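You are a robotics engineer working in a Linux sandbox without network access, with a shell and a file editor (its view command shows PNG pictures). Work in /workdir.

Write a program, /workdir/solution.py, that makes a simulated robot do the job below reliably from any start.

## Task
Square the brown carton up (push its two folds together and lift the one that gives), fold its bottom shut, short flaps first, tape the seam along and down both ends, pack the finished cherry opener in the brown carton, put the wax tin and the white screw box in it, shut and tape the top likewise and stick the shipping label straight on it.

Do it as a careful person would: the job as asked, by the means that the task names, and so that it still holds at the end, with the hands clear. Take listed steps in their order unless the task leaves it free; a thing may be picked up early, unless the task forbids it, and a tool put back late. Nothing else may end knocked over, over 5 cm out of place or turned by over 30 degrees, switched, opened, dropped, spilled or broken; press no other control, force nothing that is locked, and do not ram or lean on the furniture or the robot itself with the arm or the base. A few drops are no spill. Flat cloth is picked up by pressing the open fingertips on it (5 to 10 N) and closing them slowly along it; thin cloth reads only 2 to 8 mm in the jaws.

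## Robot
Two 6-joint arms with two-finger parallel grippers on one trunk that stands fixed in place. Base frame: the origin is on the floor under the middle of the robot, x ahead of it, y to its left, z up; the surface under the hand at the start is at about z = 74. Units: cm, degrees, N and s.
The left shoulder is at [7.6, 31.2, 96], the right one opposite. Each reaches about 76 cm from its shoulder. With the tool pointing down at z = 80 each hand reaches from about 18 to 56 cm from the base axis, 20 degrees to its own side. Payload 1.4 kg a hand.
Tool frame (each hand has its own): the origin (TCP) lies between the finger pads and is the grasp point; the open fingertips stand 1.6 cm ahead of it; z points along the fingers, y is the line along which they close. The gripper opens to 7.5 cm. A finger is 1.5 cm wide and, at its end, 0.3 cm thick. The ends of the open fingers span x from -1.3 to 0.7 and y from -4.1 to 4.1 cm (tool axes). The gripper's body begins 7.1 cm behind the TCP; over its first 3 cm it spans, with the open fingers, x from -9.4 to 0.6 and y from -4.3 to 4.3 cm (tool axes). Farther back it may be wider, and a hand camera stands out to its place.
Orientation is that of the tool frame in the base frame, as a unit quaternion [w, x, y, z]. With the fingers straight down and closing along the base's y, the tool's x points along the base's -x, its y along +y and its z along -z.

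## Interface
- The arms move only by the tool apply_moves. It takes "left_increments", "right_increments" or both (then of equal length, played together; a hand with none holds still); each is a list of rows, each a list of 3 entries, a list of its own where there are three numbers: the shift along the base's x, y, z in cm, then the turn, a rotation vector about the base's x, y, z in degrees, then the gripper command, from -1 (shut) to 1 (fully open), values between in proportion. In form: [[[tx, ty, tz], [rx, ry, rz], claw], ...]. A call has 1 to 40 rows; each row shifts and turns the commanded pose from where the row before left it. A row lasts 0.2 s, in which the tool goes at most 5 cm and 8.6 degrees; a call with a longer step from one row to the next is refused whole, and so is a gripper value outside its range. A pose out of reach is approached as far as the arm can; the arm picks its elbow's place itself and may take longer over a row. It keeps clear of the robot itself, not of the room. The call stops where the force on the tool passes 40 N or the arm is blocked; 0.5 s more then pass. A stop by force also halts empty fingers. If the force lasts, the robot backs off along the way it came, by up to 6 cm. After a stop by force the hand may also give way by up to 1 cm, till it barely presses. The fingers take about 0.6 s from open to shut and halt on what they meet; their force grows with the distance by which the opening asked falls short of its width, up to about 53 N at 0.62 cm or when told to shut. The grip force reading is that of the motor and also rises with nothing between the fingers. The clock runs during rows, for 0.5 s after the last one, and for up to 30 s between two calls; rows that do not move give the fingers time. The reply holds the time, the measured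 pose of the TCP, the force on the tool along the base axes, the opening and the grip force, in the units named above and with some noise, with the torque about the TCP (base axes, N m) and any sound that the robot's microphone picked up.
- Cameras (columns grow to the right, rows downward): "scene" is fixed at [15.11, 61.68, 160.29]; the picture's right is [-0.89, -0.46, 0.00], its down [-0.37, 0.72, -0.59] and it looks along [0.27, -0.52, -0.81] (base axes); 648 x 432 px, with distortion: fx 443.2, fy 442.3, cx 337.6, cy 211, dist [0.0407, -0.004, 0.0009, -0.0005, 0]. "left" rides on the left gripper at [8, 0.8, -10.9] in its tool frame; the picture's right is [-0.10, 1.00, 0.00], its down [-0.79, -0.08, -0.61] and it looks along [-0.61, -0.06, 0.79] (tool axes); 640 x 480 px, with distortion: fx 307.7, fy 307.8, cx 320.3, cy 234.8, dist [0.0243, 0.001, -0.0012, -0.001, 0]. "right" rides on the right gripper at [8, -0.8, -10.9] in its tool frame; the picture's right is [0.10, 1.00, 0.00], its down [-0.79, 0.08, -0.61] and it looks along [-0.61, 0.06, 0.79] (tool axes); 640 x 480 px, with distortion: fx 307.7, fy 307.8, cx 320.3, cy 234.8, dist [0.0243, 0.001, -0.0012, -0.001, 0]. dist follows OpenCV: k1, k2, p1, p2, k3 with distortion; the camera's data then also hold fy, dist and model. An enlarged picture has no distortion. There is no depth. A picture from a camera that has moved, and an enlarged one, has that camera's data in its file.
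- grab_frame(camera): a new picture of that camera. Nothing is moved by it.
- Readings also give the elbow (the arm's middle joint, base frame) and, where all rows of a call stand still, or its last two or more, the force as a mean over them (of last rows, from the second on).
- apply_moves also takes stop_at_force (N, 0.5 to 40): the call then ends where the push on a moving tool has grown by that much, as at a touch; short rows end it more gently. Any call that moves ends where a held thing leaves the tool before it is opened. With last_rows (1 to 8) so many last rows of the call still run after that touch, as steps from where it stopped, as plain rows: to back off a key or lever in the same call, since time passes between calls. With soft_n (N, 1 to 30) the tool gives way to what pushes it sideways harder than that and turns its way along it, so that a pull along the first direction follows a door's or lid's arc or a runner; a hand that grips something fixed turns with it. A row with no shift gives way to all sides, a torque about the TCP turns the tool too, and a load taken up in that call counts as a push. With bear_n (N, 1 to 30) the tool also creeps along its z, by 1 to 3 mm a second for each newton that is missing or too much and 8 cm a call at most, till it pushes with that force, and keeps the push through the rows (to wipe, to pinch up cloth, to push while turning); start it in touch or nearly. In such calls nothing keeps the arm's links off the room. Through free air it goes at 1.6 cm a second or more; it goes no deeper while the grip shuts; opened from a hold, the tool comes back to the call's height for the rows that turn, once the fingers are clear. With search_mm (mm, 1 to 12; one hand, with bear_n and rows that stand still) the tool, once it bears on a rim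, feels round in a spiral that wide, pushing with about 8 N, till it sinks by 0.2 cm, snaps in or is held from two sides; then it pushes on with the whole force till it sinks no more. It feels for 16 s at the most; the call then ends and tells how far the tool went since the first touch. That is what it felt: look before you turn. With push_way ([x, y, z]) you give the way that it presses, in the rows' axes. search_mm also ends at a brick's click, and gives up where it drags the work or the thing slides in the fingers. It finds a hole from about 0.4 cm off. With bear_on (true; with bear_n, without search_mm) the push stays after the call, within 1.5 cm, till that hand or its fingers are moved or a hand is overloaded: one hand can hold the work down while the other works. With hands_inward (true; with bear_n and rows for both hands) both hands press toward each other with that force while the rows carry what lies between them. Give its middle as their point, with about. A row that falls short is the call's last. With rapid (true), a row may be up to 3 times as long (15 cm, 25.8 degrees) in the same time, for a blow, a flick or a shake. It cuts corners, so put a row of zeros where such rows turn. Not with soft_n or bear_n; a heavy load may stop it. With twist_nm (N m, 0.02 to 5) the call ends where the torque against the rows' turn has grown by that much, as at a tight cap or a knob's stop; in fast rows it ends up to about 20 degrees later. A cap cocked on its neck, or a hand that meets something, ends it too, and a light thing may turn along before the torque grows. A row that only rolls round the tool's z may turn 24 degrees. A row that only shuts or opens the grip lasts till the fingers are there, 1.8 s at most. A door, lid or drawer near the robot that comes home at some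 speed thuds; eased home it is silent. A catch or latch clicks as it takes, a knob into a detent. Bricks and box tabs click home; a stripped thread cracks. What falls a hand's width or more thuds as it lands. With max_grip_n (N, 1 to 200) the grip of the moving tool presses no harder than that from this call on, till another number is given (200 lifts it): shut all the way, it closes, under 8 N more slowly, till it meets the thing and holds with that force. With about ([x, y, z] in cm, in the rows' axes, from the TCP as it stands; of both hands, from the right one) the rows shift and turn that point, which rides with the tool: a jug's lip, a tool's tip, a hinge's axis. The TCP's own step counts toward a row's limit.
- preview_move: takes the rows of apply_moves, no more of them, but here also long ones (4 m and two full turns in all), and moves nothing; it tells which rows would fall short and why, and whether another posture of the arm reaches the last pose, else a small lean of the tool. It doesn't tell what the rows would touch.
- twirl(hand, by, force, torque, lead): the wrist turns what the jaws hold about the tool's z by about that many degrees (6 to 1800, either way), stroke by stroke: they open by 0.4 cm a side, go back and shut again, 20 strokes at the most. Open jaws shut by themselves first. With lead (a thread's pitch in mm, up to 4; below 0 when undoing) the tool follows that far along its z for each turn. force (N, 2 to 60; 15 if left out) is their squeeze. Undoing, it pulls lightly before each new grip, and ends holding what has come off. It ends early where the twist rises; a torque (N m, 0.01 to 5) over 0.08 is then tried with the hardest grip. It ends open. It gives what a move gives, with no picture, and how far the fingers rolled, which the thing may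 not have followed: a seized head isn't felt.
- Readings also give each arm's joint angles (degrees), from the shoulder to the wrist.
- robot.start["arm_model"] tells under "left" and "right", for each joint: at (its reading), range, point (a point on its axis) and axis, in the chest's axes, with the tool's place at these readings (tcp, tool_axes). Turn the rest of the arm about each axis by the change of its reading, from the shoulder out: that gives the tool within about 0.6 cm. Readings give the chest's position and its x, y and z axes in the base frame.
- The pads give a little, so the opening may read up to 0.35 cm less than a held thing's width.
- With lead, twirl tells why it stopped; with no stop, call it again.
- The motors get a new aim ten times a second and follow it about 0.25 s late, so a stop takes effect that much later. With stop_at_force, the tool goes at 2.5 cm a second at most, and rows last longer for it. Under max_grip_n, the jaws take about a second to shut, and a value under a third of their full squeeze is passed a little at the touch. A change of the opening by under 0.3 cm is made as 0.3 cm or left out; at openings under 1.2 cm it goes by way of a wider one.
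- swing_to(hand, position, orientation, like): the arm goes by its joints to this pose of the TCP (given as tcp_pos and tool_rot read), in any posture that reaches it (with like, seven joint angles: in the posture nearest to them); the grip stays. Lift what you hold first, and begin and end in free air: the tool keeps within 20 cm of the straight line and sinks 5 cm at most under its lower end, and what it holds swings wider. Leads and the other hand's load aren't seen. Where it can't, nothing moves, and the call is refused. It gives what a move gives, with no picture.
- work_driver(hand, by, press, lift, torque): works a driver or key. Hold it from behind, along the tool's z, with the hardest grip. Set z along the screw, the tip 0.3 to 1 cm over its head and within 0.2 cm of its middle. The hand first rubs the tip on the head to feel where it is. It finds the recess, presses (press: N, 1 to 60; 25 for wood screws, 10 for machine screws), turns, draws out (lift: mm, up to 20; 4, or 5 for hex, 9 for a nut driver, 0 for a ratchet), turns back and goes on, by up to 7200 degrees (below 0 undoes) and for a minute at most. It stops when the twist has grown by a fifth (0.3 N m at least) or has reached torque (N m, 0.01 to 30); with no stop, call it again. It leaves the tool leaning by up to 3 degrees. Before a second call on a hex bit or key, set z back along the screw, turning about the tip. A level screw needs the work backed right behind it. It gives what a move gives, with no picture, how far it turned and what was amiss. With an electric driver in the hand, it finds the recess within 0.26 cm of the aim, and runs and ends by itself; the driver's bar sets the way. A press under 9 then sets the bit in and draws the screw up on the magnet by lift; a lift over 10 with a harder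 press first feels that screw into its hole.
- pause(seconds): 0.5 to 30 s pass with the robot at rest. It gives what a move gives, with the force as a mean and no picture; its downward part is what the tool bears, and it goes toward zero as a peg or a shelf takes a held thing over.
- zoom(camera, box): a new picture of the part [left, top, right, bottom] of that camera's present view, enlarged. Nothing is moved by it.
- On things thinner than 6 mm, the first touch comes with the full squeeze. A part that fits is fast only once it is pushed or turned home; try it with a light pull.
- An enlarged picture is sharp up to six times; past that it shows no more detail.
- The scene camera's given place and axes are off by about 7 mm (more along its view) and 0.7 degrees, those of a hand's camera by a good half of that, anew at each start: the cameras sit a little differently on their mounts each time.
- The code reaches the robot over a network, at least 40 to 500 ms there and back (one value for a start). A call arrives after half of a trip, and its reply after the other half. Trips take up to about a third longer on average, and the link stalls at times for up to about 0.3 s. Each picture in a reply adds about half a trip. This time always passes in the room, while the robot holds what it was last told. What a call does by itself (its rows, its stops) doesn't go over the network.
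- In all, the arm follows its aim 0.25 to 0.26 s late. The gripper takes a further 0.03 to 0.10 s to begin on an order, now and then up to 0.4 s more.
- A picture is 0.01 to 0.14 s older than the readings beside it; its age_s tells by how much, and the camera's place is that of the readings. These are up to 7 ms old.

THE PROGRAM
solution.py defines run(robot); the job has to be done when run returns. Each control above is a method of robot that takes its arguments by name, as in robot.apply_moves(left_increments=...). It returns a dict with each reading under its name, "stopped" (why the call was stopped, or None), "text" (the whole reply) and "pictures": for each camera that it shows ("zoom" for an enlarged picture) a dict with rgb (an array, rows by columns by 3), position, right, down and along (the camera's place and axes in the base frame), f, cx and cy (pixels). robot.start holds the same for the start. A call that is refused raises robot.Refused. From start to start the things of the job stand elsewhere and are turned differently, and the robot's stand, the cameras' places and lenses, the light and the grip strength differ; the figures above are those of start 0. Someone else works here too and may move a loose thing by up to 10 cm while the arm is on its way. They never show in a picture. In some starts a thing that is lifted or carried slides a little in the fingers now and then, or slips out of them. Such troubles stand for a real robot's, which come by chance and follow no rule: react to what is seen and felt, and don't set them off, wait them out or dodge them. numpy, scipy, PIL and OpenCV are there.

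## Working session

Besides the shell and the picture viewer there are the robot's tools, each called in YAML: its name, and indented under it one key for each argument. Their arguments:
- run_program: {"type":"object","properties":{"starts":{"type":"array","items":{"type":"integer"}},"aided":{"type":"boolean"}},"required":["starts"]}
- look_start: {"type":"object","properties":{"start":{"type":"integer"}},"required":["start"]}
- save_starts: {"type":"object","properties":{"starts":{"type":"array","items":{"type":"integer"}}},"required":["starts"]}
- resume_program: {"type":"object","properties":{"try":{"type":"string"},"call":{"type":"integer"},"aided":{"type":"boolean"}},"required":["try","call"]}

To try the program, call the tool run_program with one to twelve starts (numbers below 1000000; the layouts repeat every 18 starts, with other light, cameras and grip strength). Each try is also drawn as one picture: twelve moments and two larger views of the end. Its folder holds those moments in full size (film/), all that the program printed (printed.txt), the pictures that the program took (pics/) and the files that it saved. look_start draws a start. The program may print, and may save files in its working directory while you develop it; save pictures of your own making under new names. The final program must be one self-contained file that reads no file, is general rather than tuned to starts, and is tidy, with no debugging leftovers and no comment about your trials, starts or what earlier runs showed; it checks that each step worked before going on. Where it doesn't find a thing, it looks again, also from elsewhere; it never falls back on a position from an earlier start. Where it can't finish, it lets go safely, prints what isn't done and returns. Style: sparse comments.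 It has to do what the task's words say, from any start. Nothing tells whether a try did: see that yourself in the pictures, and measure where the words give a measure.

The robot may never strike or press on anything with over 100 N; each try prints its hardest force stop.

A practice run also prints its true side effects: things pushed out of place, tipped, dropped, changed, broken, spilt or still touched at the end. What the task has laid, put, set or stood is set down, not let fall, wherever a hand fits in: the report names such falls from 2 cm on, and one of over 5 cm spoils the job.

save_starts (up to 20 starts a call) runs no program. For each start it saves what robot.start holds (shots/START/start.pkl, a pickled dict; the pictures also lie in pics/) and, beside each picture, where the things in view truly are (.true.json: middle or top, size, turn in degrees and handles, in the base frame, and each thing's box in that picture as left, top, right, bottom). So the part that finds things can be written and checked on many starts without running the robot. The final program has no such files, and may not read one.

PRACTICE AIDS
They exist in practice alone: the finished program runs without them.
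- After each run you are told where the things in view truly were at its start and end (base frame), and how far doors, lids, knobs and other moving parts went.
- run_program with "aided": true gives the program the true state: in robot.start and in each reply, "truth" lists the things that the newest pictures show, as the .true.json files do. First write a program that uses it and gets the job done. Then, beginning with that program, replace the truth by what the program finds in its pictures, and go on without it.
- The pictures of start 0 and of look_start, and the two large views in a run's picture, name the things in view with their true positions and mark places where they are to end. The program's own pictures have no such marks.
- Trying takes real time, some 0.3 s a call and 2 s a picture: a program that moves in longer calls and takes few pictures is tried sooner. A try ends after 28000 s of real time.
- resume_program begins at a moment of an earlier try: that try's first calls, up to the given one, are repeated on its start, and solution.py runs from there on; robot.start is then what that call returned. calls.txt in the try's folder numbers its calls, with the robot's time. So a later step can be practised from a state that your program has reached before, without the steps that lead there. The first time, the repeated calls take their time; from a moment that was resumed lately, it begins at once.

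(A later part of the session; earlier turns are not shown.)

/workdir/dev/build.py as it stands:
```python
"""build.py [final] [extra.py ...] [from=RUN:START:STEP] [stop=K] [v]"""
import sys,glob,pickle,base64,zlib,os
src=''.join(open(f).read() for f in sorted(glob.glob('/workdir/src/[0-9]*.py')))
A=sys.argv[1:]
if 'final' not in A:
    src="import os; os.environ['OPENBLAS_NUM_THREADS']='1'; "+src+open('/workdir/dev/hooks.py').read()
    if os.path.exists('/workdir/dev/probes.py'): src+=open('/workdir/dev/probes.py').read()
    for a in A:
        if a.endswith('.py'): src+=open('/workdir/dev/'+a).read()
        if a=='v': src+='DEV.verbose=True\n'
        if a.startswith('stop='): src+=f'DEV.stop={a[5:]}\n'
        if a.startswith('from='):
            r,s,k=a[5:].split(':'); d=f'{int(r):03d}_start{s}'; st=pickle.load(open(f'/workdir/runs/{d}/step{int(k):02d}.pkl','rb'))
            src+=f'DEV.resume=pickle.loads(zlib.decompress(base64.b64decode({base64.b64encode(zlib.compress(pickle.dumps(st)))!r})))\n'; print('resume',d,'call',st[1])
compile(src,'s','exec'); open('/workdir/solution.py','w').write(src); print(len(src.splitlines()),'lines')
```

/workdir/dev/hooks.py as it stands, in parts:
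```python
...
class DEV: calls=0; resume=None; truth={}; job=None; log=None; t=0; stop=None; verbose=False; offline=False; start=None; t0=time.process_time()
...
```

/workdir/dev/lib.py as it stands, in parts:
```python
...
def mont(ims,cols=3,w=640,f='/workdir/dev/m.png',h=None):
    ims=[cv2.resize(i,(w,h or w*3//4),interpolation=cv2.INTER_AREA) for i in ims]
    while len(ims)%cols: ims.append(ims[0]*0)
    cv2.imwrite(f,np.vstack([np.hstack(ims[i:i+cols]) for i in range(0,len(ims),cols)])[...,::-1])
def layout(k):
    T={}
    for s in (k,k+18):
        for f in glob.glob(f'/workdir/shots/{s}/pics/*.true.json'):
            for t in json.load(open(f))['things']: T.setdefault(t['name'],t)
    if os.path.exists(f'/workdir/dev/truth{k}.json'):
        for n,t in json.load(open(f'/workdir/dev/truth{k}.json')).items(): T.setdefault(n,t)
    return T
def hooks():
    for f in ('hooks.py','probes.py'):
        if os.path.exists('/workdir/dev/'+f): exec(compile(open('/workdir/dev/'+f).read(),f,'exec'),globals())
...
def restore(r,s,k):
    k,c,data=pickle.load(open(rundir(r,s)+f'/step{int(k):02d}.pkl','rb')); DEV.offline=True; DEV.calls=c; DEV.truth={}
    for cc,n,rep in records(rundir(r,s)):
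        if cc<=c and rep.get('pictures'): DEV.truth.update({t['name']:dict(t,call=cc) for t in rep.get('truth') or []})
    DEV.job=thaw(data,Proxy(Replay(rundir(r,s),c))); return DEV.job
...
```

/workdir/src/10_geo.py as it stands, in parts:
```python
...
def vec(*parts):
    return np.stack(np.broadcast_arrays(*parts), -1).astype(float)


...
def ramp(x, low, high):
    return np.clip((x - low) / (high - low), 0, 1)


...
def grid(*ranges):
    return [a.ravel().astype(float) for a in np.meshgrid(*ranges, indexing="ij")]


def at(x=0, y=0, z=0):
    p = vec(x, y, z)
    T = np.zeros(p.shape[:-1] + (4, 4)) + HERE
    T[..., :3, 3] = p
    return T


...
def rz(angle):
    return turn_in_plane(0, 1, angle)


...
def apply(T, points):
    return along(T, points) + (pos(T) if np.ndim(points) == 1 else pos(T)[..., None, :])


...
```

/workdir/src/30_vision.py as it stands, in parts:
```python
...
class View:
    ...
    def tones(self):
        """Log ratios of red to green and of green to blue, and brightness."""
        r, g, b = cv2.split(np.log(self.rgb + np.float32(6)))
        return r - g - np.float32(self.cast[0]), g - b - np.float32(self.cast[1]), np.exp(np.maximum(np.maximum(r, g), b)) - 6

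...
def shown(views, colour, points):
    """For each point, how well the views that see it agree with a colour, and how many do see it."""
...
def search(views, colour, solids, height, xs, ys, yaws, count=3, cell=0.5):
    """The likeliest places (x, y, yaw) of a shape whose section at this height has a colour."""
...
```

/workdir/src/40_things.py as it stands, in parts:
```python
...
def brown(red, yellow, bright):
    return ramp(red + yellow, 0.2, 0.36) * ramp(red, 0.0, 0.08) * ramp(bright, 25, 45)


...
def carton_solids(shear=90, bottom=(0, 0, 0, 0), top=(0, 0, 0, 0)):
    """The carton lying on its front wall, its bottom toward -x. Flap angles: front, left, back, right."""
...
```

run_program:
  starts: [0,1,2,3,4,5,7,10,11,13,15,16]
  aided: true

```text
start 0: the program ran to its end; ended at 57 s after 38 calls; force stops 0; side effects: none; picture: runs/048_start0/film.png
truly, at the start (base frame, cm): brown carton middle [45.0, -1.6, 74.2], turned -88.0 degrees; finished cherry opener middle [47.4, 23.9, 76.0], turned 175.0 degrees; brown carton inside top [39.5, -1.8, 82.6], turned -88.0 degrees; wax tin middle [67.5, 18.0, 75.1], turned 78.0 degrees; white screw box middle [69.8, 29.1, 75.0], turned -77.0 degrees; shipping label middle [68.4, -42.1, 81.5], turned -106.0 degrees; brown carton back bottom flap middle [35.4, -18.5, 75.1], turned to 0.0 degrees (shut 90.0, open 0.0); brown carton front bottom flap middle [34.7, -2.0, 74.2], turned to 0.0 degrees (shut 90.0, open 0.0); brown carton back wall middle [45.6, -18.1, 75.1], turned to 178.0 degrees (shut 90.0, open 0.0); brown carton left bottom flap middle [34.8, 4.7, 74.9], turned to 0.0 degrees (shut 90.0, open 0.0); brown carton left wall middle [44.7, 5.1, 74.9], turned to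 2.0 degrees (shut 90.0, open 0.0); brown carton back top flap middle [55.9, -17.7, 75.1], turned to 0.0 degrees (shut 90.0, open 0.0); wax rag middle [58.5, 54.3, 90.1], its own corners [[47.7, 64.8, 90.1], [47.8, 44.1, 90.1], [68.7, 44.1, 90.1], [68.6, 64.9, 90.1]], 100% lying open; brown carton front top flap middle [55.2, -1.2, 74.2], turned to 0.0 degrees (shut 90.0, open 0.0); brown carton left top flap middle [54.6, 5.5, 74.9], turned to 0.0 degrees (shut 90.0, open 0.0); blue tape gun middle [45.4, -47.6, 76.9], turned 10.0 degrees
truly, at the end (base frame, cm): finished cherry opener middle [47.4, 23.9, 76.0], turned 175.0 degrees; wax tin middle [67.5, 18.0, 75.1], turned 78.0 degrees; white screw box middle [69.8, 29.1, 75.0], turned -77.0 degrees; shipping label middle [68.4, -42.1, 81.5], turned -106.0 degrees; brown carton back bottom flap middle [35.4, -18.5, 75.1], turned to 0.0 degrees (shut 90.0, open 0.0); wax rag middle [58.5, 54.3, 90.1], its own corners [[47.7, 64.8, 90.1], [47.8, 44.1, 90.1], [68.7, 44.1, 90.1], [68.6, 64.9, 90.1]], 100% lying open; brown carton back wall middle [45.6, -18.1, 75.1], turned to 178.0 degrees (shut 90.0, open 0.0); blue tape gun middle [45.4, -47.6, 76.9], turned 10.0 degrees
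truly, parts that move: brown carton back bottom flap turns from 90 (shut) to 0 (open) degrees: 0 at the start, 0 to 0 on the way, 0 at the end; brown carton front bottom flap turns from 90 (shut) to 0 (open) degrees: 0 at the start, 0 to 0 on the way, 0 at the end; brown carton back wall turns from 90 (shut) to 0 (open) degrees: 178 at the start, 178 to 178 on the way, 178 at the end; brown carton left bottom flap turns from 90 (shut) to 0 (open) degrees: 0 at the start, 0 to 0 on the way, 0 at the end; brown carton left wall turns from 90 (shut) to 0 (open) degrees: 2 at the start, 2 to 2 on the way, 2 at the end; brown carton back top flap turns from 90 (shut) to 0 (open) degrees: 0 at the start, 0 to 0 on the way, 0 at the end; brown carton front top flap turns from 90 (shut) to 0 (open) degrees: 0 at the start, 0 to 0 on the way, 0 at the end; brown carton left top flap turns from 90 (shut) to 0 (open) degrees: 0 at the start, 0 to 0 on the way, 0 at the end

start 1: the program ran to its end; ended at 65 s after 38 calls; force stops 0; side effects: none; picture: runs/048_start1/film.png
truly, at the start (base frame, cm): brown carton middle [29.4, 4.8, 74.2], turned -83.0 degrees; finished cherry opener middle [27.2, 32.7, 76.0], turned -180.0 degrees; brown carton inside top [24.0, 4.1, 82.6], turned -83.0 degrees; wax tin middle [47.8, 42.0, 75.1], turned -175.0 degrees; white screw box middle [49.1, 34.0, 75.0], turned 23.0 degrees; shipping label middle [54.3, -34.8, 81.5], turned -85.0 degrees; brown carton back wall middle [31.4, -11.6, 75.1], turned to 178.0 degrees (shut 90.0, open 0.0); brown carton back bottom flap middle [21.2, -12.8, 75.1], turned to 0.0 degrees (shut 90.0, open 0.0); brown carton front bottom flap middle [19.2, 3.6, 74.2], turned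 to 0.0 degrees (shut 90.0, open 0.0); brown carton back top flap middle [41.5, -10.4, 75.1], turned to 0.0 degrees (shut 90.0, open 0.0); brown carton left wall middle [28.6, 11.5, 74.9], turned to 2.0 degrees (shut 90.0, open 0.0); brown carton front top flap middle [39.6, 6.0, 74.2], turned to 0.0 degrees (shut 90.0, open 0.0); brown carton left bottom flap middle [18.8, 10.3, 74.9], turned to 0.0 degrees (shut 90.0, open 0.0); brown carton left top flap middle [38.4, 12.7, 74.9], turned to 0.0 degrees (shut 90.0, open 0.0); leaflet middle [56.4, 8.3, 87.3], turned -89.0 degrees; blue tape gun middle [30.4, -37.6, 76.9], turned 10.0 degrees
truly, at the end (base frame, cm): brown carton middle [29.4, 4.8, 74.2], turned -83.0 degrees; finished cherry opener middle [27.2, 32.7, 76.0], turned -180.0 degrees; brown carton inside top [24.0, 4.1, 82.6], turned -83.0 degrees; white screw box middle [49.1, 34.0, 75.0], turned 23.0 degrees; shipping label middle [54.3, -34.8, 81.5], turned -85.0 degrees; blue tape gun middle [30.4, -37.6, 76.9], turned 10.0 degrees; wax rag middle [43.5, 64.3, 90.1], its own corners [[32.7, 74.8, 90.1], [32.8, 54.1, 90.1], [53.7, 54.1, 90.1], [53.6, 74.9, 90.1]], 100% lying open; glue bottle middle [66.8, 57.0, 98.7], turned -90.0 degrees; label feeder middle [56.9, -34.5, 77.7], turned -85.0 degrees; brown carton back wall middle [31.4, -11.6, 75.1], turned to 178.0 degrees (shut 90.0, open 0.0)
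truly, parts that move: brown carton back wall turns from 90 (shut) to 0 (open) degrees: 178 at the start, 178 to 178 on the way, 178 at the end; brown carton back bottom flap turns from 90 (shut) to 0 (open) degrees: 0 at the start, 0 to 0 on the way, 0 at the end; brown carton front bottom flap turns from 90 (shut) to 0 (open) degrees: 0 at the start, 0 to 0 on the way, 0 at the end; brown carton back top flap turns from 90 (shut) to 0 (open) degrees: 0 at the start, 0 to 0 on the way, 0 at the end; brown carton left wall turns from 90 (shut) to 0 (open) degrees: 2 at the start, 2 to 2 on the way, 2 at the end; brown carton front top flap turns from 90 (shut) to 0 (open) degrees: 0 at the start, 0 to 0 on the way, 0 at the end; brown carton left bottom flap turns from 90 (shut) to 0 (open) degrees: 0 at the start, 0 to 0 on the way, 0 at the end; brown carton left top flap turns from 90 (shut) to 0 (open) degrees: 0 at the start, 0 to 0 on the way, 0 at the end

start 2: the program ran to its end; ended at 64 s after 38 calls; force stops 0; side effects: none; picture: runs/048_start2/film.png
truly, at the start (base frame, cm): brown carton middle [46.1, 2.9, 74.2], turned -97.0 degrees; finished cherry opener middle [41.7, 31.9, 76.0], turned -177.0 degrees; brown carton inside top [40.7, 3.6, 82.6], turned -97.0 degrees; wax tin middle [60.8, 27.0, 75.1], turned -13.0 degrees; white screw box middle [72.6, 36.7, 75.0], turned -45.0 degrees; shipping label middle [76.4, -35.1, 81.5], turned -105.0 degrees; brown carton left bottom flap middle [37.2, 10.9, 74.9], turned to 0.0 degrees (shut 90.0, open 0.0); brown carton back bottom flap middle [33.8, -12.1, 75.1], turned to 0.0 degrees (shut 90.0, open 0.0); brown carton left wall middle [47.0, 9.6, 74.9], turned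 to 2.0 degrees (shut 90.0, open 0.0); brown carton front bottom flap middle [36.0, 4.2, 74.2], turned to 0.0 degrees (shut 90.0, open 0.0); brown carton back wall middle [44.0, -13.5, 75.1], turned to 178.0 degrees (shut 90.0, open 0.0); brown carton left top flap middle [56.8, 8.3, 74.9], turned to 0.0 degrees (shut 90.0, open 0.0); brown carton front top flap middle [56.3, 1.5, 74.2], turned to 0.0 degrees (shut 90.0, open 0.0); brown carton back top flap middle [54.2, -14.8, 75.1], turned to 0.0 degrees (shut 90.0, open 0.0); blue tape gun middle [45.4, -37.6, 76.9], turned 10.0 degrees
truly, at the end (base frame, cm): finished cherry opener middle [41.7, 31.9, 76.0], turned -177.0 degrees; brown carton inside top [40.7, 3.6, 82.6], turned -97.0 degrees; wax tin middle [60.8, 27.0, 75.1], turned -13.0 degrees; white screw box middle [72.6, 36.7, 75.0], turned -45.0 degrees; shipping label middle [76.4, -35.1, 81.5], turned -105.0 degrees; blue tape gun middle [45.4, -37.6, 76.9], turned 10.0 degrees
truly, parts that move: brown carton left bottom flap turns from 90 (shut) to 0 (open) degrees: 0 at the start, 0 to 0 on the way, 0 at the end; brown carton back bottom flap turns from 90 (shut) to 0 (open) degrees: 0 at the start, 0 to 0 on the way, 0 at the end; brown carton left wall turns from 90 (shut) to 0 (open) degrees: 2 at the start, 2 to 2 on the way, 2 at the end; brown carton front bottom flap turns from 90 (shut) to 0 (open) degrees: 0 at the start, 0 to 0 on the way, 0 at the end; brown carton back wall turns from 90 (shut) to 0 (open) degrees: 178 at the start, 178 to 178 on the way, 178 at the end; brown carton left top flap turns from 90 (shut) to 0 (open) degrees: 0 at the start, 0 to 0 on the way, 0 at the end; brown carton front top flap turns from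 90 (shut) to 0 (open) degrees: 0 at the start, 0 to 0 on the way, 0 at the end; brown carton back top flap turns from 90 (shut) to 0 (open) degrees: 0 at the start, 0 to 0 on the way, 0 at the end

start 3: the program ran to its end; ended at 55 s after 38 calls; force stops 0; side effects: none; picture: runs/048_start3/film.png
truly, at the start (base frame, cm): brown carton middle [30.9, -8.0, 74.2], turned -78.0 degrees; finished cherry opener middle [32.4, 24.4, 76.0], turned -175.0 degrees; brown carton inside top [25.6, -9.1, 82.6], turned -78.0 degrees; wax tin middle [59.4, 26.0, 75.1], turned 79.0 degrees; white screw box middle [54.5, 17.3, 75.0], turned -101.0 degrees; shipping label middle [55.5, -46.0, 81.5], turned -56.0 degrees; wax rag middle [43.5, 54.3, 90.1], its own corners [[32.7, 64.8, 90.1], [32.8, 44.1, 90.1], [53.7, 44.1, 90.1], [53.6, 64.9, 90.1]], 100% lying open; brown carton back wall middle [34.2, -24.1, 75.1], turned to 178.0 degrees (shut 90.0, open 0.0); brown carton front bottom flap middle [20.9, -10.0, 74.2], turned to 0.0 degrees (shut 90.0, open 0.0); brown carton left wall middle [29.6, -1.3, 74.9], turned to 2.0 degrees (shut 90.0, open 0.0); brown carton back bottom flap middle [24.2, -26.2, 75.1], turned to 0.0 degrees (shut 90.0, open 0.0); brown carton front top flap middle [41.0, -5.9, 74.2], turned to 0.0 degrees (shut 90.0, open 0.0); brown carton back top flap middle [44.3, -22.0, 75.1], turned to 0.0 degrees (shut 90.0, open 0.0); brown carton left bottom flap middle [19.9, -3.3, 74.9], turned to 0.0 degrees (shut 90.0, open 0.0); brown carton left top flap middle [39.2, 0.7, 74.9], turned to 0.0 degrees (shut 90.0, open 0.0); leaflet middle [61.2, -13.2, 87.3], turned -90.0 degrees
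truly, at the end (base frame, cm): finished cherry opener middle [32.4, 24.4, 76.0], turned -175.0 degrees; brown carton inside top [25.6, -9.1, 82.6], turned -78.0 degrees; wax tin middle [59.4, 26.0, 75.1], turned 79.0 degrees; white screw box middle [54.5, 17.3, 75.0], turned -101.0 degrees; shipping label middle [55.5, -46.0, 81.5], turned -56.0 degrees; wax rag middle [43.5, 54.3, 90.1], its own corners [[32.7, 64.8, 90.1], [32.8, 44.1, 90.1], [53.7, 44.1, 90.1], [53.6, 64.9, 90.1]], 100% lying open; glue bottle middle [66.8, 47.0, 98.7], turned -90.0 degrees; brown carton back wall middle [34.2, -24.1, 75.1], turned to 178.0 degrees (shut 90.0, open 0.0); ball-nose bit middle [63.8, 56.3, 94.1], turned 0.0 degrees; brown carton back bottom flap middle [24.2, -26.2, 75.1], turned to 0.0 degrees (shut 90.0, open 0.0); brown carton back top flap middle [44.3, -22.0, 75.1], turned to 0.0 degrees (shut 90.0, open 0.0); blue tape gun middle [30.4, -47.6, 76.9], turned 10.0 degrees; v-groove bit middle [63.8, 58.7, 93.9], turned 0.0 degrees; bit block middle [63.8, 57.5, 91.5], turned -90.0 degrees; end mill middle [63.8, 61.1, 94.1], turned 0.0 degrees
truly, parts that move: brown carton back wall turns from 90 (shut) to 0 (open) degrees: 178 at the start, 178 to 178 on the way, 178 at the end; brown carton front bottom flap turns from 90 (shut) to 0 (open) degrees: 0 at the start, 0 to 0 on the way, 0 at the end; brown carton left wall turns from 90 (shut) to 0 (open) degrees: 2 at the start, 2 to 2 on the way, 2 at the end; brown carton back bottom flap turns from 90 (shut) to 0 (open) degrees: 0 at the start, 0 to 0 on the way, 0 at the end; brown carton front top flap turns from 90 (shut) to 0 (open) degrees: 0 at the start, 0 to 0 on the way, 0 at the end; brown carton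 back top flap turns from 90 (shut) to 0 (open) degrees: 0 at the start, 0 to 0 on the way, 0 at the end; brown carton left bottom flap turns from 90 (shut) to 0 (open) degrees: 0 at the start, 0 to 0 on the way, 0 at the end; brown carton left top flap turns from 90 (shut) to 0 (open) degrees: 0 at the start, 0 to 0 on the way, 0 at the end

start 4: the program ran to its end; ended at 61 s after 38 calls; force stops 0; side effects: none; picture: runs/048_start4/film.png
truly, at the start (base frame, cm): brown carton middle [34.5, -2.8, 74.2], turned -90.0 degrees; finished cherry opener middle [34.0, 24.0, 76.0], turned 180.0 degrees; brown carton inside top [29.0, -2.8, 82.6], turned -90.0 degrees; wax tin middle [63.1, 22.3, 75.1], turned -179.0 degrees; white screw box middle [62.8, 30.7, 75.0], turned -32.0 degrees; shipping label middle [59.5, -44.0, 81.5], turned -90.0 degrees; wax rag middle [48.5, 54.3, 90.1], its own corners [[37.7, 64.8, 90.1], [37.8, 44.1, 90.1], [58.7, 44.1, 90.1], [58.6, 64.9, 90.1]], 100% lying open; brown carton back wall middle [34.5, -19.2, 75.1], turned to 178.0 degrees (shut 90.0, open 0.0); brown carton back bottom flap middle [24.2, -19.2, 75.1], turned to 0.0 degrees (shut 90.0, open 0.0); brown carton front bottom flap middle [24.2, -2.8, 74.2], turned to 0.0 degrees (shut 90.0, open 0.0); brown carton back top flap middle [44.8, -19.2, 75.1], turned to 0.0 degrees (shut 90.0, open 0.0); brown carton left wall middle [34.5, 4.0, 74.9], turned to 2.0 degrees (shut 90.0, open 0.0); brown carton front top flap middle [44.8, -2.8, 74.2], turned to 0.0 degrees (shut 90.0, open 0.0); brown carton left bottom flap middle [24.6, 4.0, 74.9], turned to 0.0 degrees (shut 90.0, open 0.0); brown carton left top flap middle [44.4, 4.0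, 74.9], turned to 0.0 degrees (shut 90.0, open 0.0); disc magnet middle [48.6, 79.6, 90.6], turned 0.0 degrees
truly, at the end (base frame, cm): brown carton middle [34.5, -2.8, 74.2], turned -90.0 degrees; finished cherry opener middle [34.0, 24.0, 76.0], turned 180.0 degrees; brown carton inside top [29.0, -2.8, 82.6], turned -90.0 degrees; wax tin middle [63.1, 22.3, 75.1], turned -179.0 degrees; white screw box middle [62.8, 30.7, 75.0], turned -32.0 degrees; shipping label middle [59.5, -44.0, 81.5], turned -90.0 degrees; wax rag middle [48.5, 54.3, 90.1], its own corners [[37.7, 64.8, 90.1], [37.8, 44.1, 90.1], [58.7, 44.1, 90.1], [58.6, 64.9, 90.1]], 100% lying open; brown carton back wall middle [34.5, -19.2, 75.1], turned to 178.0 degrees (shut 90.0, open 0.0); blue tape gun middle [35.4, -47.6, 76.9], turned 10.0 degrees; brown carton back top flap middle [44.8, -19.2, 75.1], turned to 0.0 degrees (shut 90.0, open 0.0); brown carton back bottom flap middle [24.2, -19.2, 75.1], turned to 0.0 degrees (shut 90.0, open 0.0); glue bottle middle [71.8, 47.0, 98.7], turned -90.0 degrees
truly, parts that move: brown carton back wall turns from 90 (shut) to 0 (open) degrees: 178 at the start, 178 to 178 on the way, 178 at the end; brown carton back bottom flap turns from 90 (shut) to 0 (open) degrees: 0 at the start, 0 to 0 on the way, 0 at the end; brown carton front bottom flap turns from 90 (shut) to 0 (open) degrees: 0 at the start, 0 to 0 on the way, 0 at the end; brown carton back top flap turns from 90 (shut) to 0 (open) degrees: 0 at the start, 0 to 0 on the way, 0 at the end; brown carton left wall turns from 90 (shut) to 0 (open) degrees: 2 at the start, 2 to 2 on the way, 2 at the end; brown carton front top flap turns from 90 (shut) to 0 (open) degrees: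 0 at the start, 0 to 0 on the way, 0 at the end; brown carton left bottom flap turns from 90 (shut) to 0 (open) degrees: 0 at the start, 0 to 0 on the way, 0 at the end; brown carton left top flap turns from 90 (shut) to 0 (open) degrees: 0 at the start, 0 to 0 on the way, 0 at the end

start 5: the program ran to its end; ended at 59 s after 38 calls; force stops 0; side effects: none; picture: runs/048_start5/film.png
truly, at the start (base frame, cm): brown carton middle [47.1, 11.8, 74.2], turned -93.0 degrees; finished cherry opener middle [43.7, 41.6, 76.0], turned -179.0 degrees; brown carton inside top [41.6, 12.0, 82.6], turned -93.0 degrees; wax tin middle [68.8, 29.9, 75.1], turned 39.0 degrees; white screw box middle [76.6, 39.2, 75.0], turned -104.0 degrees; shipping label middle [76.1, -29.7, 81.5], turned -125.0 degrees; brown carton back bottom flap middle [36.0, -4.2, 75.1], turned to 0.0 degrees (shut 90.0, open 0.0); brown carton back wall middle [46.3, -4.7, 75.1], turned to 178.0 degrees (shut 90.0, open 0.0); brown carton front bottom flap middle [36.8, 12.3, 74.2], turned to 0.0 degrees (shut 90.0, open 0.0); brown carton left bottom flap middle [37.5, 19.0, 74.9], turned to 0.0 degrees (shut 90.0, open 0.0); brown carton left wall middle [47.4, 18.5, 74.9], turned to 2.0 degrees (shut 90.0, open 0.0); brown carton back top flap middle [56.5, -5.2, 75.1], turned to 0.0 degrees (shut 90.0, open 0.0); brown carton left top flap middle [57.3, 18.0, 74.9], turned to 0.0 degrees (shut 90.0, open 0.0); blue tape gun middle [45.4, -32.6, 76.9], turned 10.0 degrees; brown carton front top flap middle [57.3, 11.3, 74.2], turned to 0.0 degrees (shut 90.0, open 0.0)
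truly, at the end (base frame, cm): brown carton middle [47.1, 11.8, 74.2], turned -93.0 degrees; finished cherry opener middle [43.7, 41.6, 76.0], turned -179.0 degrees; wax tin middle [68.8, 29.9, 75.1], turned 39.0 degrees; white screw box middle [76.6, 39.2, 75.0], turned -104.0 degrees; shipping label middle [76.1, -29.7, 81.5], turned -125.0 degrees; blue tape gun middle [45.4, -32.6, 76.9], turned 10.0 degrees; brown carton left bottom flap middle [37.5, 19.0, 74.9], turned to 0.0 degrees (shut 90.0, open 0.0)
truly, parts that move: brown carton back bottom flap turns from 90 (shut) to 0 (open) degrees: 0 at the start, 0 to 0 on the way, 0 at the end; brown carton back wall turns from 90 (shut) to 0 (open) degrees: 178 at the start, 178 to 178 on the way, 178 at the end; brown carton front bottom flap turns from 90 (shut) to 0 (open) degrees: 0 at the start, 0 to 0 on the way, 0 at the end; brown carton left bottom flap turns from 90 (shut) to 0 (open) degrees: 0 at the start, 0 to 0 on the way, 0 at the end; brown carton left wall turns from 90 (shut) to 0 (open) degrees: 2 at the start, 2 to 2 on the way, 2 at the end; brown carton back top flap turns from 90 (shut) to 0 (open) degrees: 0 at the start, 0 to 0 on the way, 0 at the end; brown carton left top flap turns from 90 (shut) to 0 (open) degrees: 0 at the start, 0 to 0 on the way, 0 at the end; brown carton front top flap turns from 90 (shut) to 0 (open) degrees: 0 at the start, 0 to 0 on the way, 0 at the end

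start 7: the program ran to its end; ended at 62 s after 38 calls; force stops 0; side effects: none; picture: runs/048_start7/film.png
truly, at the start (base frame, cm): brown carton middle [34.5, 2.2, 74.2], turned -90.0 degrees; finished cherry opener middle [41.8, 31.8, 76.0], turned -2.0 degrees; brown carton inside top [29.0, 2.2, 82.6], turned -90.0 degrees; wax tin middle [61.6, 25.1, 75.1], turned -37.0 degrees; white screw box middle [54.1, -5.9, 75.0], turned 114.0 degrees; shipping label middle [59.5, -39.0, 81.5], turned -90.0 degrees; brown carton back wall middle [34.5, -14.2, 75.1], turned to 178.0 degrees (shut 90.0, open 0.0); brown carton back bottom flap middle [24.2, -14.2, 75.1], turned to 0.0 degrees (shut 90.0, open 0.0); brown carton left wall middle [34.5, 9.0, 74.9], turned to 2.0 degrees (shut 90.0, open 0.0); brown carton back top flap middle [44.8, -14.2, 75.1], turned to 0.0 degrees (shut 90.0, open 0.0); brown carton left bottom flap middle [24.6, 9.0, 74.9], turned to 0.0 degrees (shut 90.0, open 0.0); brown carton front bottom flap middle [24.2, 2.2, 74.2], turned to 0.0 degrees (shut 90.0, open 0.0); brown carton left top flap middle [44.4, 9.0, 74.9], turned to 0.0 degrees (shut 90.0, open 0.0); brown carton front top flap middle [44.8, 2.2, 74.2], turned to 0.0 degrees (shut 90.0, open 0.0); blue tape gun middle [35.4, -42.6, 76.9], turned 10.0 degrees; leaflet middle [67.9, -7.0, 87.3], turned -90.0 degrees
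truly, at the end (base frame, cm): finished cherry opener middle [41.8, 31.8, 76.0], turned -2.0 degrees; brown carton inside top [29.0, 2.2, 82.6], turned -90.0 degrees; wax tin middle [61.6, 25.1, 75.1], turned -37.0 degrees; white screw box middle [54.1, -5.9, 75.0], turned 114.0 degrees; shipping label middle [59.5, -39.0, 81.5], turned -90.0 degrees; wax rag middle [48.5, 59.3, 90.1], its own corners [[37.7, 69.8, 90.1], [37.8, 49.1, 90.1], [58.7, 49.1, 90.1], [58.6, 69.9, 90.1]], 100% lying open; blue tape gun middle [35.4, -42.6, 76.9], turned 10.0 degrees; brown carton back wall middle [34.5, -14.2, 75.1], turned to 178.0 degrees (shut 90.0, open 0.0); brown carton back top flap middle [44.8, -14.2, 75.1], turned to 0.0 degrees (shut 90.0, open 0.0); brown carton back bottom flap middle [24.2, -14.2, 75.1], turned to 0.0 degrees (shut 90.0, open 0.0)
truly, parts that move: brown carton back wall turns from 90 (shut) to 0 (open) degrees: 178 at the start, 178 to 178 on the way, 178 at the end; brown carton back bottom flap turns from 90 (shut) to 0 (open) degrees: 0 at the start, 0 to 0 on the way, 0 at the end; brown carton left wall turns from 90 (shut) to 0 (open) degrees: 2 at the start, 2 to 2 on the way, 2 at the end; brown carton back top flap turns from 90 (shut) to 0 (open) degrees: 0 at the start, 0 to 0 on the way, 0 at the end; brown carton left bottom flap turns from 90 (shut) to 0 (open) degrees: 0 at the start, 0 to 0 on the way, 0 at the end; brown carton front bottom flap turns from 90 (shut) to 0 (open) degrees: 0 at the start, 0 to 0 on the way, 0 at the end; brown carton left top flap turns from 90 (shut) to 0 (open) degrees: 0 at the start, 0 to 0 on the way, 0 at the end; brown carton front top flap turns from 90 (shut) to 0 (open) degrees: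 0 at the start, 0 to 0 on the way, 0 at the end

start 10: the program ran to its end; ended at 65 s after 38 calls; force stops 0; side effects: none; picture: runs/048_start10/film.png
truly, at the start (base frame, cm): brown carton middle [35.7, -8.3, 74.2], turned -96.0 degrees; finished cherry opener middle [31.1, 21.9, 76.0], turned -179.0 degrees; brown carton inside top [30.3, -7.8, 82.6], turned -96.0 degrees; wax tin middle [50.5, 25.0, 75.1], turned 150.0 degrees; white screw box middle [62.9, 28.1, 75.0], turned 23.0 degrees; shipping label middle [65.0, -45.5, 81.5], turned -81.0 degrees; blue tape gun middle [35.4, -47.6, 76.9], turned 10.0 degrees; brown carton left wall middle [36.3, -1.6, 74.9], turned to 2.0 degrees (shut 90.0, open 0.0); brown carton left bottom flap middle [26.5, -0.6, 74.9], turned to 0.0 degrees (shut 90.0, open 0.0); brown carton left top flap middle [46.2, -2.6, 74.9], turned to 0.0 degrees (shut 90.0, open 0.0); brown carton right bottom flap middle [23.6, -30.5, 74.5], turned to -0.0 degrees (shut 90.0, open 0.0); brown carton right wall middle [33.4, -31.5, 74.5], turned to 2.0 degrees (shut 90.0, open 0.0); brown carton front bottom flap middle [25.5, -7.3, 74.2], turned to 0.0 degrees (shut 90.0, open 0.0); brown carton back bottom flap middle [23.9, -23.7, 75.1], turned to 0.0 degrees (shut 90.0, open 0.0); brown carton back wall middle [34.1, -24.7, 75.1], turned to 178.0 degrees (shut 90.0, open 0.0); brown carton front top flap middle [45.9, -9.3, 74.2], turned to 0.0 degrees (shut 90.0, open 0.0)
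truly, at the end (base frame, cm): finished cherry opener middle [31.1, 21.9, 76.0], turned -179.0 degrees; brown carton inside top [30.3, -7.8, 82.6], turned -96.0 degrees; wax tin middle [50.5, 25.0, 75.1], turned 150.0 degrees; white screw box middle [62.9, 28.1, 75.0], turned 23.0 degrees; shipping label middle [65.0, -45.5, 81.5], turned -81.0 degrees; wax rag middle [48.5, 54.3, 90.1], its own corners [[37.7, 64.8, 90.1], [37.8, 44.1, 90.1], [58.7, 44.1, 90.1], [58.6, 64.9, 90.1]], 100% lying open; brown carton back wall middle [34.1, -24.7, 75.1], turned to 178.0 degrees (shut 90.0, open 0.0); brown carton back top flap middle [44.3, -25.7, 75.1], turned to 0.0 degrees (shut 90.0, open 0.0); glue bottle middle [71.8, 47.0, 98.7], turned -90.0 degrees; brown carton back bottom flap middle [23.9, -23.7, 75.1], turned to 0.0 degrees (shut 90.0, open 0.0); blue tape gun middle [35.4, -47.6, 76.9], turned 10.0 degrees
truly, parts that move: brown carton left wall turns from 90 (shut) to 0 (open) degrees: 2 at the start, 2 to 2 on the way, 2 at the end; brown carton left bottom flap turns from 90 (shut) to 0 (open) degrees: 0 at the start, 0 to 0 on the way, 0 at the end; brown carton left top flap turns from 90 (shut) to 0 (open) degrees: 0 at the start, 0 to 0 on the way, 0 at the end; brown carton right bottom flap turns from 90 (shut) to 0 (open) degrees: -0 at the start, -0 to -0 on the way, -0 at the end; brown carton right wall turns from 90 (shut) to 0 (open) degrees: 2 at the start, 2 to 2 on the way, 2 at the end; brown carton front bottom flap turns from 90 (shut) to 0 (open) degrees: 0 at the start, 0 to 0 on the way, 0 at the end; brown carton back bottom flap turns from 90 (shut) to 0 (open) degrees: 0 at the start, 0 to 0 on the way, 0 at the end; brown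 carton back wall turns from 90 (shut) to 0 (open) degrees: 178 at the start, 178 to 178 on the way, 178 at the end

start 11: the program ran to its end; ended at 63 s after 38 calls; force stops 0; side effects: none; picture: runs/048_start11/film.png
truly, at the start (base frame, cm): brown carton middle [38.0, 2.8, 74.2], turned -77.0 degrees; finished cherry opener middle [45.6, 29.6, 76.0], turned 179.0 degrees; brown carton inside top [32.7, 1.6, 82.6], turned -77.0 degrees; wax tin middle [67.1, 32.2, 75.1], turned 132.0 degrees; white screw box middle [65.5, 16.7, 75.0], turned -1.0 degrees; shipping label middle [76.8, -39.0, 81.5], turned -85.0 degrees; brown carton left wall middle [36.5, 9.4, 74.9], turned to 2.0 degrees (shut 90.0, open 0.0); brown carton left top flap middle [46.1, 11.6, 74.9], turned to 0.0 degrees (shut 90.0, open 0.0); brown carton left bottom flap middle [26.9, 7.2, 74.9], turned to 0.0 degrees (shut 90.0, open 0.0); brown carton front bottom flap middle [28.0, 0.5, 74.2], turned to 0.0 degrees (shut 90.0, open 0.0); brown carton back bottom flap middle [31.7, -15.5, 75.1], turned to 0.0 degrees (shut 90.0, open 0.0); brown carton front top flap middle [48.0, 5.1, 74.2], turned to 0.0 degrees (shut 90.0, open 0.0); brown carton back wall middle [41.7, -13.2, 75.1], turned to 178.0 degrees (shut 90.0, open 0.0); brown carton back top flap middle [51.7, -11.0, 75.1], turned to 0.0 degrees (shut 90.0, open 0.0)
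truly, at the end (base frame, cm): brown carton middle [38.0, 2.8, 74.2], turned -77.0 degrees; finished cherry opener middle [45.6, 29.6, 76.0], turned 179.0 degrees; brown carton inside top [32.7, 1.6, 82.6], turned -77.0 degrees; wax tin middle [67.1, 32.2, 75.1], turned 132.0 degrees; white screw box middle [65.5, 16.7, 75.0], turned -1.0 degrees; shipping label middle [76.8, -39.0, 81.5], turned -85.0 degrees; wax rag middle [58.5, 59.3, 90.1], its own corners [[47.7, 69.8, 90.1], [47.8, 49.1, 90.1], [68.7, 49.1, 90.1], [68.6, 69.9, 90.1]], 100% lying open; blue tape gun middle [45.4, -42.6, 76.9], turned 10.0 degrees; brown carton back bottom flap middle [31.7, -15.5, 75.1], turned to 0.0 degrees (shut 90.0, open 0.0)
truly, parts that move: brown carton left wall turns from 90 (shut) to 0 (open) degrees: 2 at the start, 2 to 2 on the way, 2 at the end; brown carton left top flap turns from 90 (shut) to 0 (open) degrees: 0 at the start, 0 to 0 on the way, 0 at the end; brown carton left bottom flap turns from 90 (shut) to 0 (open) degrees: 0 at the start, 0 to 0 on the way, 0 at the end; brown carton front bottom flap turns from 90 (shut) to 0 (open) degrees: 0 at the start, 0 to 0 on the way, 0 at the end; brown carton back bottom flap turns from 90 (shut) to 0 (open) degrees: 0 at the start, 0 to 0 on the way, 0 at the end; brown carton front top flap turns from 90 (shut) to 0 (open) degrees: 0 at the start, 0 to 0 on the way, 0 at the end; brown carton back wall turns from 90 (shut) to 0 (open) degrees: 178 at the start, 178 to 178 on the way, 178 at the end; brown carton back top flap turns from 90 (shut) to 0 (open) degrees: 0 at the start, 0 to 0 on the way, 0 at the end

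start 13: the program ran to its end; ended at 65 s after 38 calls; force stops 0; side effects: none; picture: runs/048_start13/film.png
truly, at the start (base frame, cm): brown carton middle [39.5, -2.8, 74.2], turned -90.0 degrees; finished cherry opener middle [39.0, 24.0, 76.0], turned 180.0 degrees; brown carton inside top [34.0, -2.8, 82.6], turned -90.0 degrees; wax tin middle [59.0, 30.3, 75.1], turned 144.0 degrees; white screw box middle [58.9, 0.7, 75.0], turned -70.0 degrees; shipping label middle [64.5, -44.0, 81.5], turned -90.0 degrees; brown carton back wall middle [39.5, -19.2, 75.1], turned to 178.0 degrees (shut 90.0, open 0.0); brown carton back bottom flap middle [29.2, -19.2, 75.1], turned to 0.0 degrees (shut 90.0, open 0.0); brown carton left wall middle [39.5, 4.0, 74.9], turned to 2.0 degrees (shut 90.0, open 0.0); brown carton left bottom flap middle [29.6, 4.0, 74.9], turned to 0.0 degrees (shut 90.0, open 0.0); brown carton back top flap middle [49.8, -19.2, 75.1], turned to 0.0 degrees (shut 90.0, open 0.0); brown carton front bottom flap middle [29.2, -2.8, 74.2], turned to 0.0 degrees (shut 90.0, open 0.0); brown carton left top flap middle [49.4, 4.0, 74.9], turned to 0.0 degrees (shut 90.0, open 0.0); brown carton front top flap middle [49.8, -2.8, 74.2], turned to 0.0 degrees (shut 90.0, open 0.0); blue tape gun middle [40.4, -47.6, 76.9], turned 10.0 degrees; leaflet middle [72.9, -12.0, 87.3], turned -90.0 degrees
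truly, at the end (base frame, cm): finished cherry opener middle [39.0, 24.0, 76.0], turned 180.0 degrees; brown carton inside top [34.0, -2.8, 82.6], turned -90.0 degrees; wax tin middle [59.0, 30.3, 75.1], turned 144.0 degrees; white screw box middle [58.9, 0.7, 75.0], turned -70.0 degrees; shipping label middle [64.5, -44.0, 81.5], turned -90.0 degrees; wax rag middle [53.5, 54.3, 90.1], its own corners [[42.7, 64.8, 90.1], [42.8, 44.1, 90.1], [63.7, 44.1, 90.1], [63.6, 64.9, 90.1]], 100% lying open; brown carton back bottom flap middle [29.2, -19.2, 75.1], turned to 0.0 degrees (shut 90.0, open 0.0); brown carton back wall middle [39.5, -19.2, 75.1], turned to 178.0 degrees (shut 90.0, open 0.0); blue tape gun middle [40.4, -47.6, 76.9], turned 10.0 degrees
truly, parts that move: brown carton back wall turns from 90 (shut) to 0 (open) degrees: 178 at the start, 178 to 178 on the way, 178 at the end; brown carton back bottom flap turns from 90 (shut) to 0 (open) degrees: 0 at the start, 0 to 0 on the way, 0 at the end; brown carton left wall turns from 90 (shut) to 0 (open) degrees: 2 at the start, 2 to 2 on the way, 2 at the end; brown carton left bottom flap turns from 90 (shut) to 0 (open) degrees: 0 at the start, 0 to 0 on the way, 0 at the end; brown carton back top flap turns from 90 (shut) to 0 (open) degrees: 0 at the start, 0 to 0 on the way, 0 at the end; brown carton front bottom flap turns from 90 (shut) to 0 (open) degrees: 0 at the start, 0 to 0 on the way, 0 at the end; brown carton left top flap turns from 90 (shut) to 0 (open) degrees: 0 at the start, 0 to 0 on the way, 0 at the end; brown carton front top flap turns from 90 (shut) to 0 (open) degrees: 0 at the start, 0 to 0 on the way, 0 at the end

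start 15: the program ran to its end; ended at 60 s after 38 calls; force stops 0; side effects: none; picture: runs/048_start15/film.png
truly, at the start (base frame, cm): brown carton middle [42.2, 10.0, 74.2], turned -89.0 degrees; finished cherry opener middle [44.9, 41.8, 76.0], turned 179.0 degrees; brown carton inside top [36.7, 9.9, 82.6], turned -89.0 degrees; wax tin middle [69.3, 33.3, 75.1], turned 88.0 degrees; white screw box middle [73.8, 41.4, 75.0], turned -51.0 degrees; shipping label middle [69.2, -32.8, 81.5], turned -74.0 degrees; brown carton back bottom flap middle [32.2, -6.6, 75.1], turned to 0.0 degrees (shut 90.0, open 0.0); brown carton left bottom flap middle [32.3, 16.6, 74.9], turned to 0.0 degrees (shut 90.0, open 0.0); brown carton back wall middle [42.4, -6.5, 75.1], turned to 178.0 degrees (shut 90.0, open 0.0); brown carton left wall middle [42.1, 16.7, 74.9], turned to 2.0 degrees (shut 90.0, open 0.0); brown carton front bottom flap middle [31.9, 9.8, 74.2], turned to 0.0 degrees (shut 90.0, open 0.0); brown carton left top flap middle [52.0, 16.9, 74.9], turned to 0.0 degrees (shut 90.0, open 0.0); brown carton back top flap middle [52.7, -6.4, 75.1], turned to 0.0 degrees (shut 90.0, open 0.0); brown carton front top flap middle [52.5, 10.1, 74.2], turned to 0.0 degrees (shut 90.0, open 0.0); blue tape gun middle [45.4, -32.6, 76.9], turned 10.0 degrees
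truly, at the end (base frame, cm): finished cherry opener middle [44.9, 41.8, 76.0], turned 179.0 degrees; brown carton inside top [36.7, 9.9, 82.6], turned -89.0 degrees; wax tin middle [69.3, 33.3, 75.1], turned 88.0 degrees; white screw box middle [73.8, 41.4, 75.0], turned -51.0 degrees; shipping label middle [69.2, -32.8, 81.5], turned -74.0 degrees; blue tape gun middle [45.4, -32.6, 76.9], turned 10.0 degrees; brown carton left bottom flap middle [32.3, 16.6, 74.9], turned to 0.0 degrees (shut 90.0, open 0.0)
truly, parts that move: brown carton back bottom flap turns from 90 (shut) to 0 (open) degrees: 0 at the start, 0 to 0 on the way, 0 at the end; brown carton left bottom flap turns from 90 (shut) to 0 (open) degrees: 0 at the start, 0 to 0 on the way, 0 at the end; brown carton back wall turns from 90 (shut) to 0 (open) degrees: 178 at the start, 178 to 178 on the way, 178 at the end; brown carton left wall turns from 90 (shut) to 0 (open) degrees: 2 at the start, 2 to 2 on the way, 2 at the end; brown carton front bottom flap turns from 90 (shut) to 0 (open) degrees: 0 at the start, 0 to 0 on the way, 0 at the end; brown carton left top flap turns from 90 (shut) to 0 (open) degrees: 0 at the start, 0 to 0 on the way, 0 at the end; brown carton back top flap turns from 90 (shut) to 0 (open) degrees: 0 at the start, 0 to 0 on the way, 0 at the end; brown carton front top flap turns from 90 (shut) to 0 (open) degrees: 0 at the start, 0 to 0 on the way, 0 at the end

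start 16: the program ran to its end; ended at 56 s after 38 calls; force stops 0; side effects: none; picture: runs/048_start16/film.png
truly, at the start (base frame, cm): brown carton middle [42.1, 4.2, 74.2], turned -76.0 degrees; finished cherry opener middle [37.1, 37.5, 76.0], turned -179.0 degrees; brown carton inside top [36.8, 2.9, 82.6], turned -76.0 degrees; wax tin middle [67.7, 38.3, 75.1], turned -147.0 degrees; white screw box middle [57.1, 31.0, 75.0], turned 116.0 degrees; shipping label middle [72.0, -35.8, 81.5], turned -66.0 degrees; brown carton back bottom flap middle [36.0, -14.3, 75.1], turned to 0.0 degrees (shut 90.0, open 0.0); brown carton front bottom flap middle [32.1, 1.7, 74.2], turned to 0.0 degrees (shut 90.0, open 0.0); brown carton back wall middle [46.0, -11.8, 75.1], turned to 178.0 degrees (shut 90.0, open 0.0); brown carton left bottom flap middle [30.9, 8.4, 74.9], turned to 0.0 degrees (shut 90.0, open 0.0); brown carton left wall middle [40.5, 10.8, 74.9], turned to 2.0 degrees (shut 90.0, open 0.0); brown carton back top flap middle [56.0, -9.4, 75.1], turned to 0.0 degrees (shut 90.0, open 0.0); brown carton front top flap middle [52.0, 6.6, 74.2], turned to 0.0 degrees (shut 90.0, open 0.0); brown carton left top flap middle [50.1, 13.1, 74.9], turned to 0.0 degrees (shut 90.0, open 0.0); blue tape gun middle [40.4, -37.6, 76.9], turned 10.0 degrees; wax rag middle [53.5, 64.3, 90.1], its own corners [[42.7, 74.8, 90.1], [42.8, 54.1, 90.1], [63.7, 54.1, 90.1], [63.6, 74.9, 90.1]], 100% lying open
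truly, at the end (base frame, cm): finished cherry opener middle [37.1, 37.5, 76.0], turned -179.0 degrees; wax tin middle [67.7, 38.3, 75.1], turned -147.0 degrees; white screw box middle [57.1, 31.0, 75.0], turned 116.0 degrees; shipping label middle [72.0, -35.8, 81.5], turned -66.0 degrees; blue tape gun middle [40.4, -37.6, 76.9], turned 10.0 degrees; brown carton back bottom flap middle [36.0, -14.3, 75.1], turned to 0.0 degrees (shut 90.0, open 0.0); wax rag middle [53.5, 64.3, 90.1], its own corners [[42.7, 74.8, 90.1], [42.8, 54.1, 90.1], [63.7, 54.1, 90.1], [63.6, 74.9, 90.1]], 100% lying open
truly, parts that move: brown carton back bottom flap turns from 90 (shut) to 0 (open) degrees: 0 at the start, 0 to 0 on the way, 0 at the end; brown carton front bottom flap turns from 90 (shut) to 0 (open) degrees: 0 at the start, 0 to 0 on the way, 0 at the end; brown carton back wall turns from 90 (shut) to 0 (open) degrees: 178 at the start, 178 to 178 on the way, 178 at the end; brown carton left bottom flap turns from 90 (shut) to 0 (open) degrees: 0 at the start, 0 to 0 on the way, 0 at the end; brown carton left wall turns from 90 (shut) to 0 (open) degrees: 2 at the start, 2 to 2 on the way, 2 at the end; brown carton back top flap turns from 90 (shut) to 0 (open) degrees: 0 at the start, 0 to 0 on the way, 0 at the end; brown carton front top flap turns from 90 (shut) to 0 (open) degrees: 0 at the start, 0 to 0 on the way, 0 at the end; brown carton left top flap turns from 90 (shut) to 0 (open) degrees: 0 at the start, 0 to 0 on the way, 0 at the end
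```

```bash
cd /workdir
cd dev; cat > t.py <<'E'
from lib import *
ims=[]
for s in (0,1,2,3,4,5,7,10,11,13,15,16):
    j=restore(48,s,1); json.dump({n:t for n,t in DEV.truth.items()},open(f'truth{s}.json','w'),default=lambda a:a.tolist())
    V=j.views; T=layout(s); c=T['brown carton']; t0=time.time()
    P=search(V,brown,carton_solids(2),74.5,(5,90),(-60,50),np.arange(-40,41,4),1,1)
    print(s,P[0]-(*c['centre'][:2],c['yaw']+90),round(time.time()-t0,1),T.get('leaflet',{}).get('centre'),T.get('leaflet',{}).get('yaw'),end=' ')
    for a in j.arms:
        W=[v for v in V if v.arm is a]; pts=apply(at(*P[0][:2],74.5)@rz(P[0][2]),vec(*grid(np.arange(-10,11,2),np.arange(-26,11,2)),0))
        m=[np.median(shown(W,lambda *t:t[k],pts)[0]) for k in range(3)]; g=np.mean([[t[420:,250:390].mean() for t in v.tones()] for v in W],0); print(np.array(m),g,end=' ')
        free=np.sort([np.maximum(brown(*v.tones()),ramp(v.tones()[2],130,170)) for v in W],0)[-1]
        ims.append(cv2.cvtColor((free*255).astype(np.uint8),cv2.COLOR_GRAY2RGB)[120:360,160:480])
    print()
mont(ims,8,200)
E
./py t.py
```

```text
0 [ 0.   2.6 -2. ] 0.1 [75.7, -9.0, 87.3] -93.0 [  0.2   0.3 211.5] [ 0. -0. 52.] [  0.1   0.3 232.3] [-0.  0. 57.] 
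1 [ 2.6 -0.8 -3. ] 0.1 [56.4, 8.3, 87.3] -89.0 [  0.2   0.3 171. ] [ 0.   0.1 52.6] [  0.2   0.3 163.5] [ 0.   0.1 45. ] 
2 [-0.1 -0.9  3. ] 0.1 [72.7, -3.4, 87.3] -91.0 [  0.2   0.3 208.5] [ 0.   0.  47.6] [  0.2   0.3 243.5] [ 0.   0.  56.2] 
3 [ 2.1 -2.   0. ] 0.1 [61.2, -13.2, 87.3] -90.0 [  0.2   0.3 147.9] [ 0.   0.  55.1] [  0.2   0.3 163. ] [-0.   0.  61.4] 
4 [ 0.5 -0.2  0. ] 0.1 [67.9, -12.0, 87.3] -90.0 [  0.2   0.4 175.3] [ 0.   0.1 49.5] [  0.3   0.4 190. ] [ 0.1  0.1 55.7] 
5 [ 1.9 -0.8 -1. ] 0.1 [72.9, 0.7, 87.3] -94.0 [  0.2   0.3 203.9] [ 0.  0. 54.] [  0.2   0.4 199.2] [ 0.1  0.1 71.1] 
7 [ 1.5 -0.2  0. ] 0.1 [67.9, -7.0, 87.3] -90.0 [  0.2   0.3 196.9] [-0.   0.  51.7] [  0.2   0.3 193.1] [ 0.   0.  49.9] 
10 [ 1.3 -1.7  2. ] 0.1 [64.5, -11.6, 87.3] -97.0 [  0.2   0.3 170.1] [ 0.   0.  57.9] [  0.2   0.3 188.1] [ 0.1  0.  49.2] 
11 [ 0.  -2.8  3. ] 0.1 [76.2, -9.3, 87.3] -90.0 [  0.2   0.3 186.7] [-0.  -0.  49.1] [  0.2   0.3 203.8] [ 0.   0.  44.2] 
13 [-0.5  0.8  0. ] 0.1 [72.9, -12.0, 87.3] -90.0 [  0.2   0.4 206.2] [ 0.   0.1 52.4] [  0.2   0.4 202.5] [ 0.1  0.1 51.8] 
15 [ 0.8 -2.  -1. ] 0.1 [70.9, 0.6, 87.3] -89.0 [  0.2   0.3 201.4] [-0.  0. 57.] [  0.2   0.3 179.4] [-0.   0.  42.6] 
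16 [0.9 1.8 2. ] 0.1 [72.6, -0.1, 87.3] -89.0 [  0.2   0.3 229.1] [ 0.1  0.  56.3] [  0.1   0.3 207.6] [-0.  -0.  58.6] 
```

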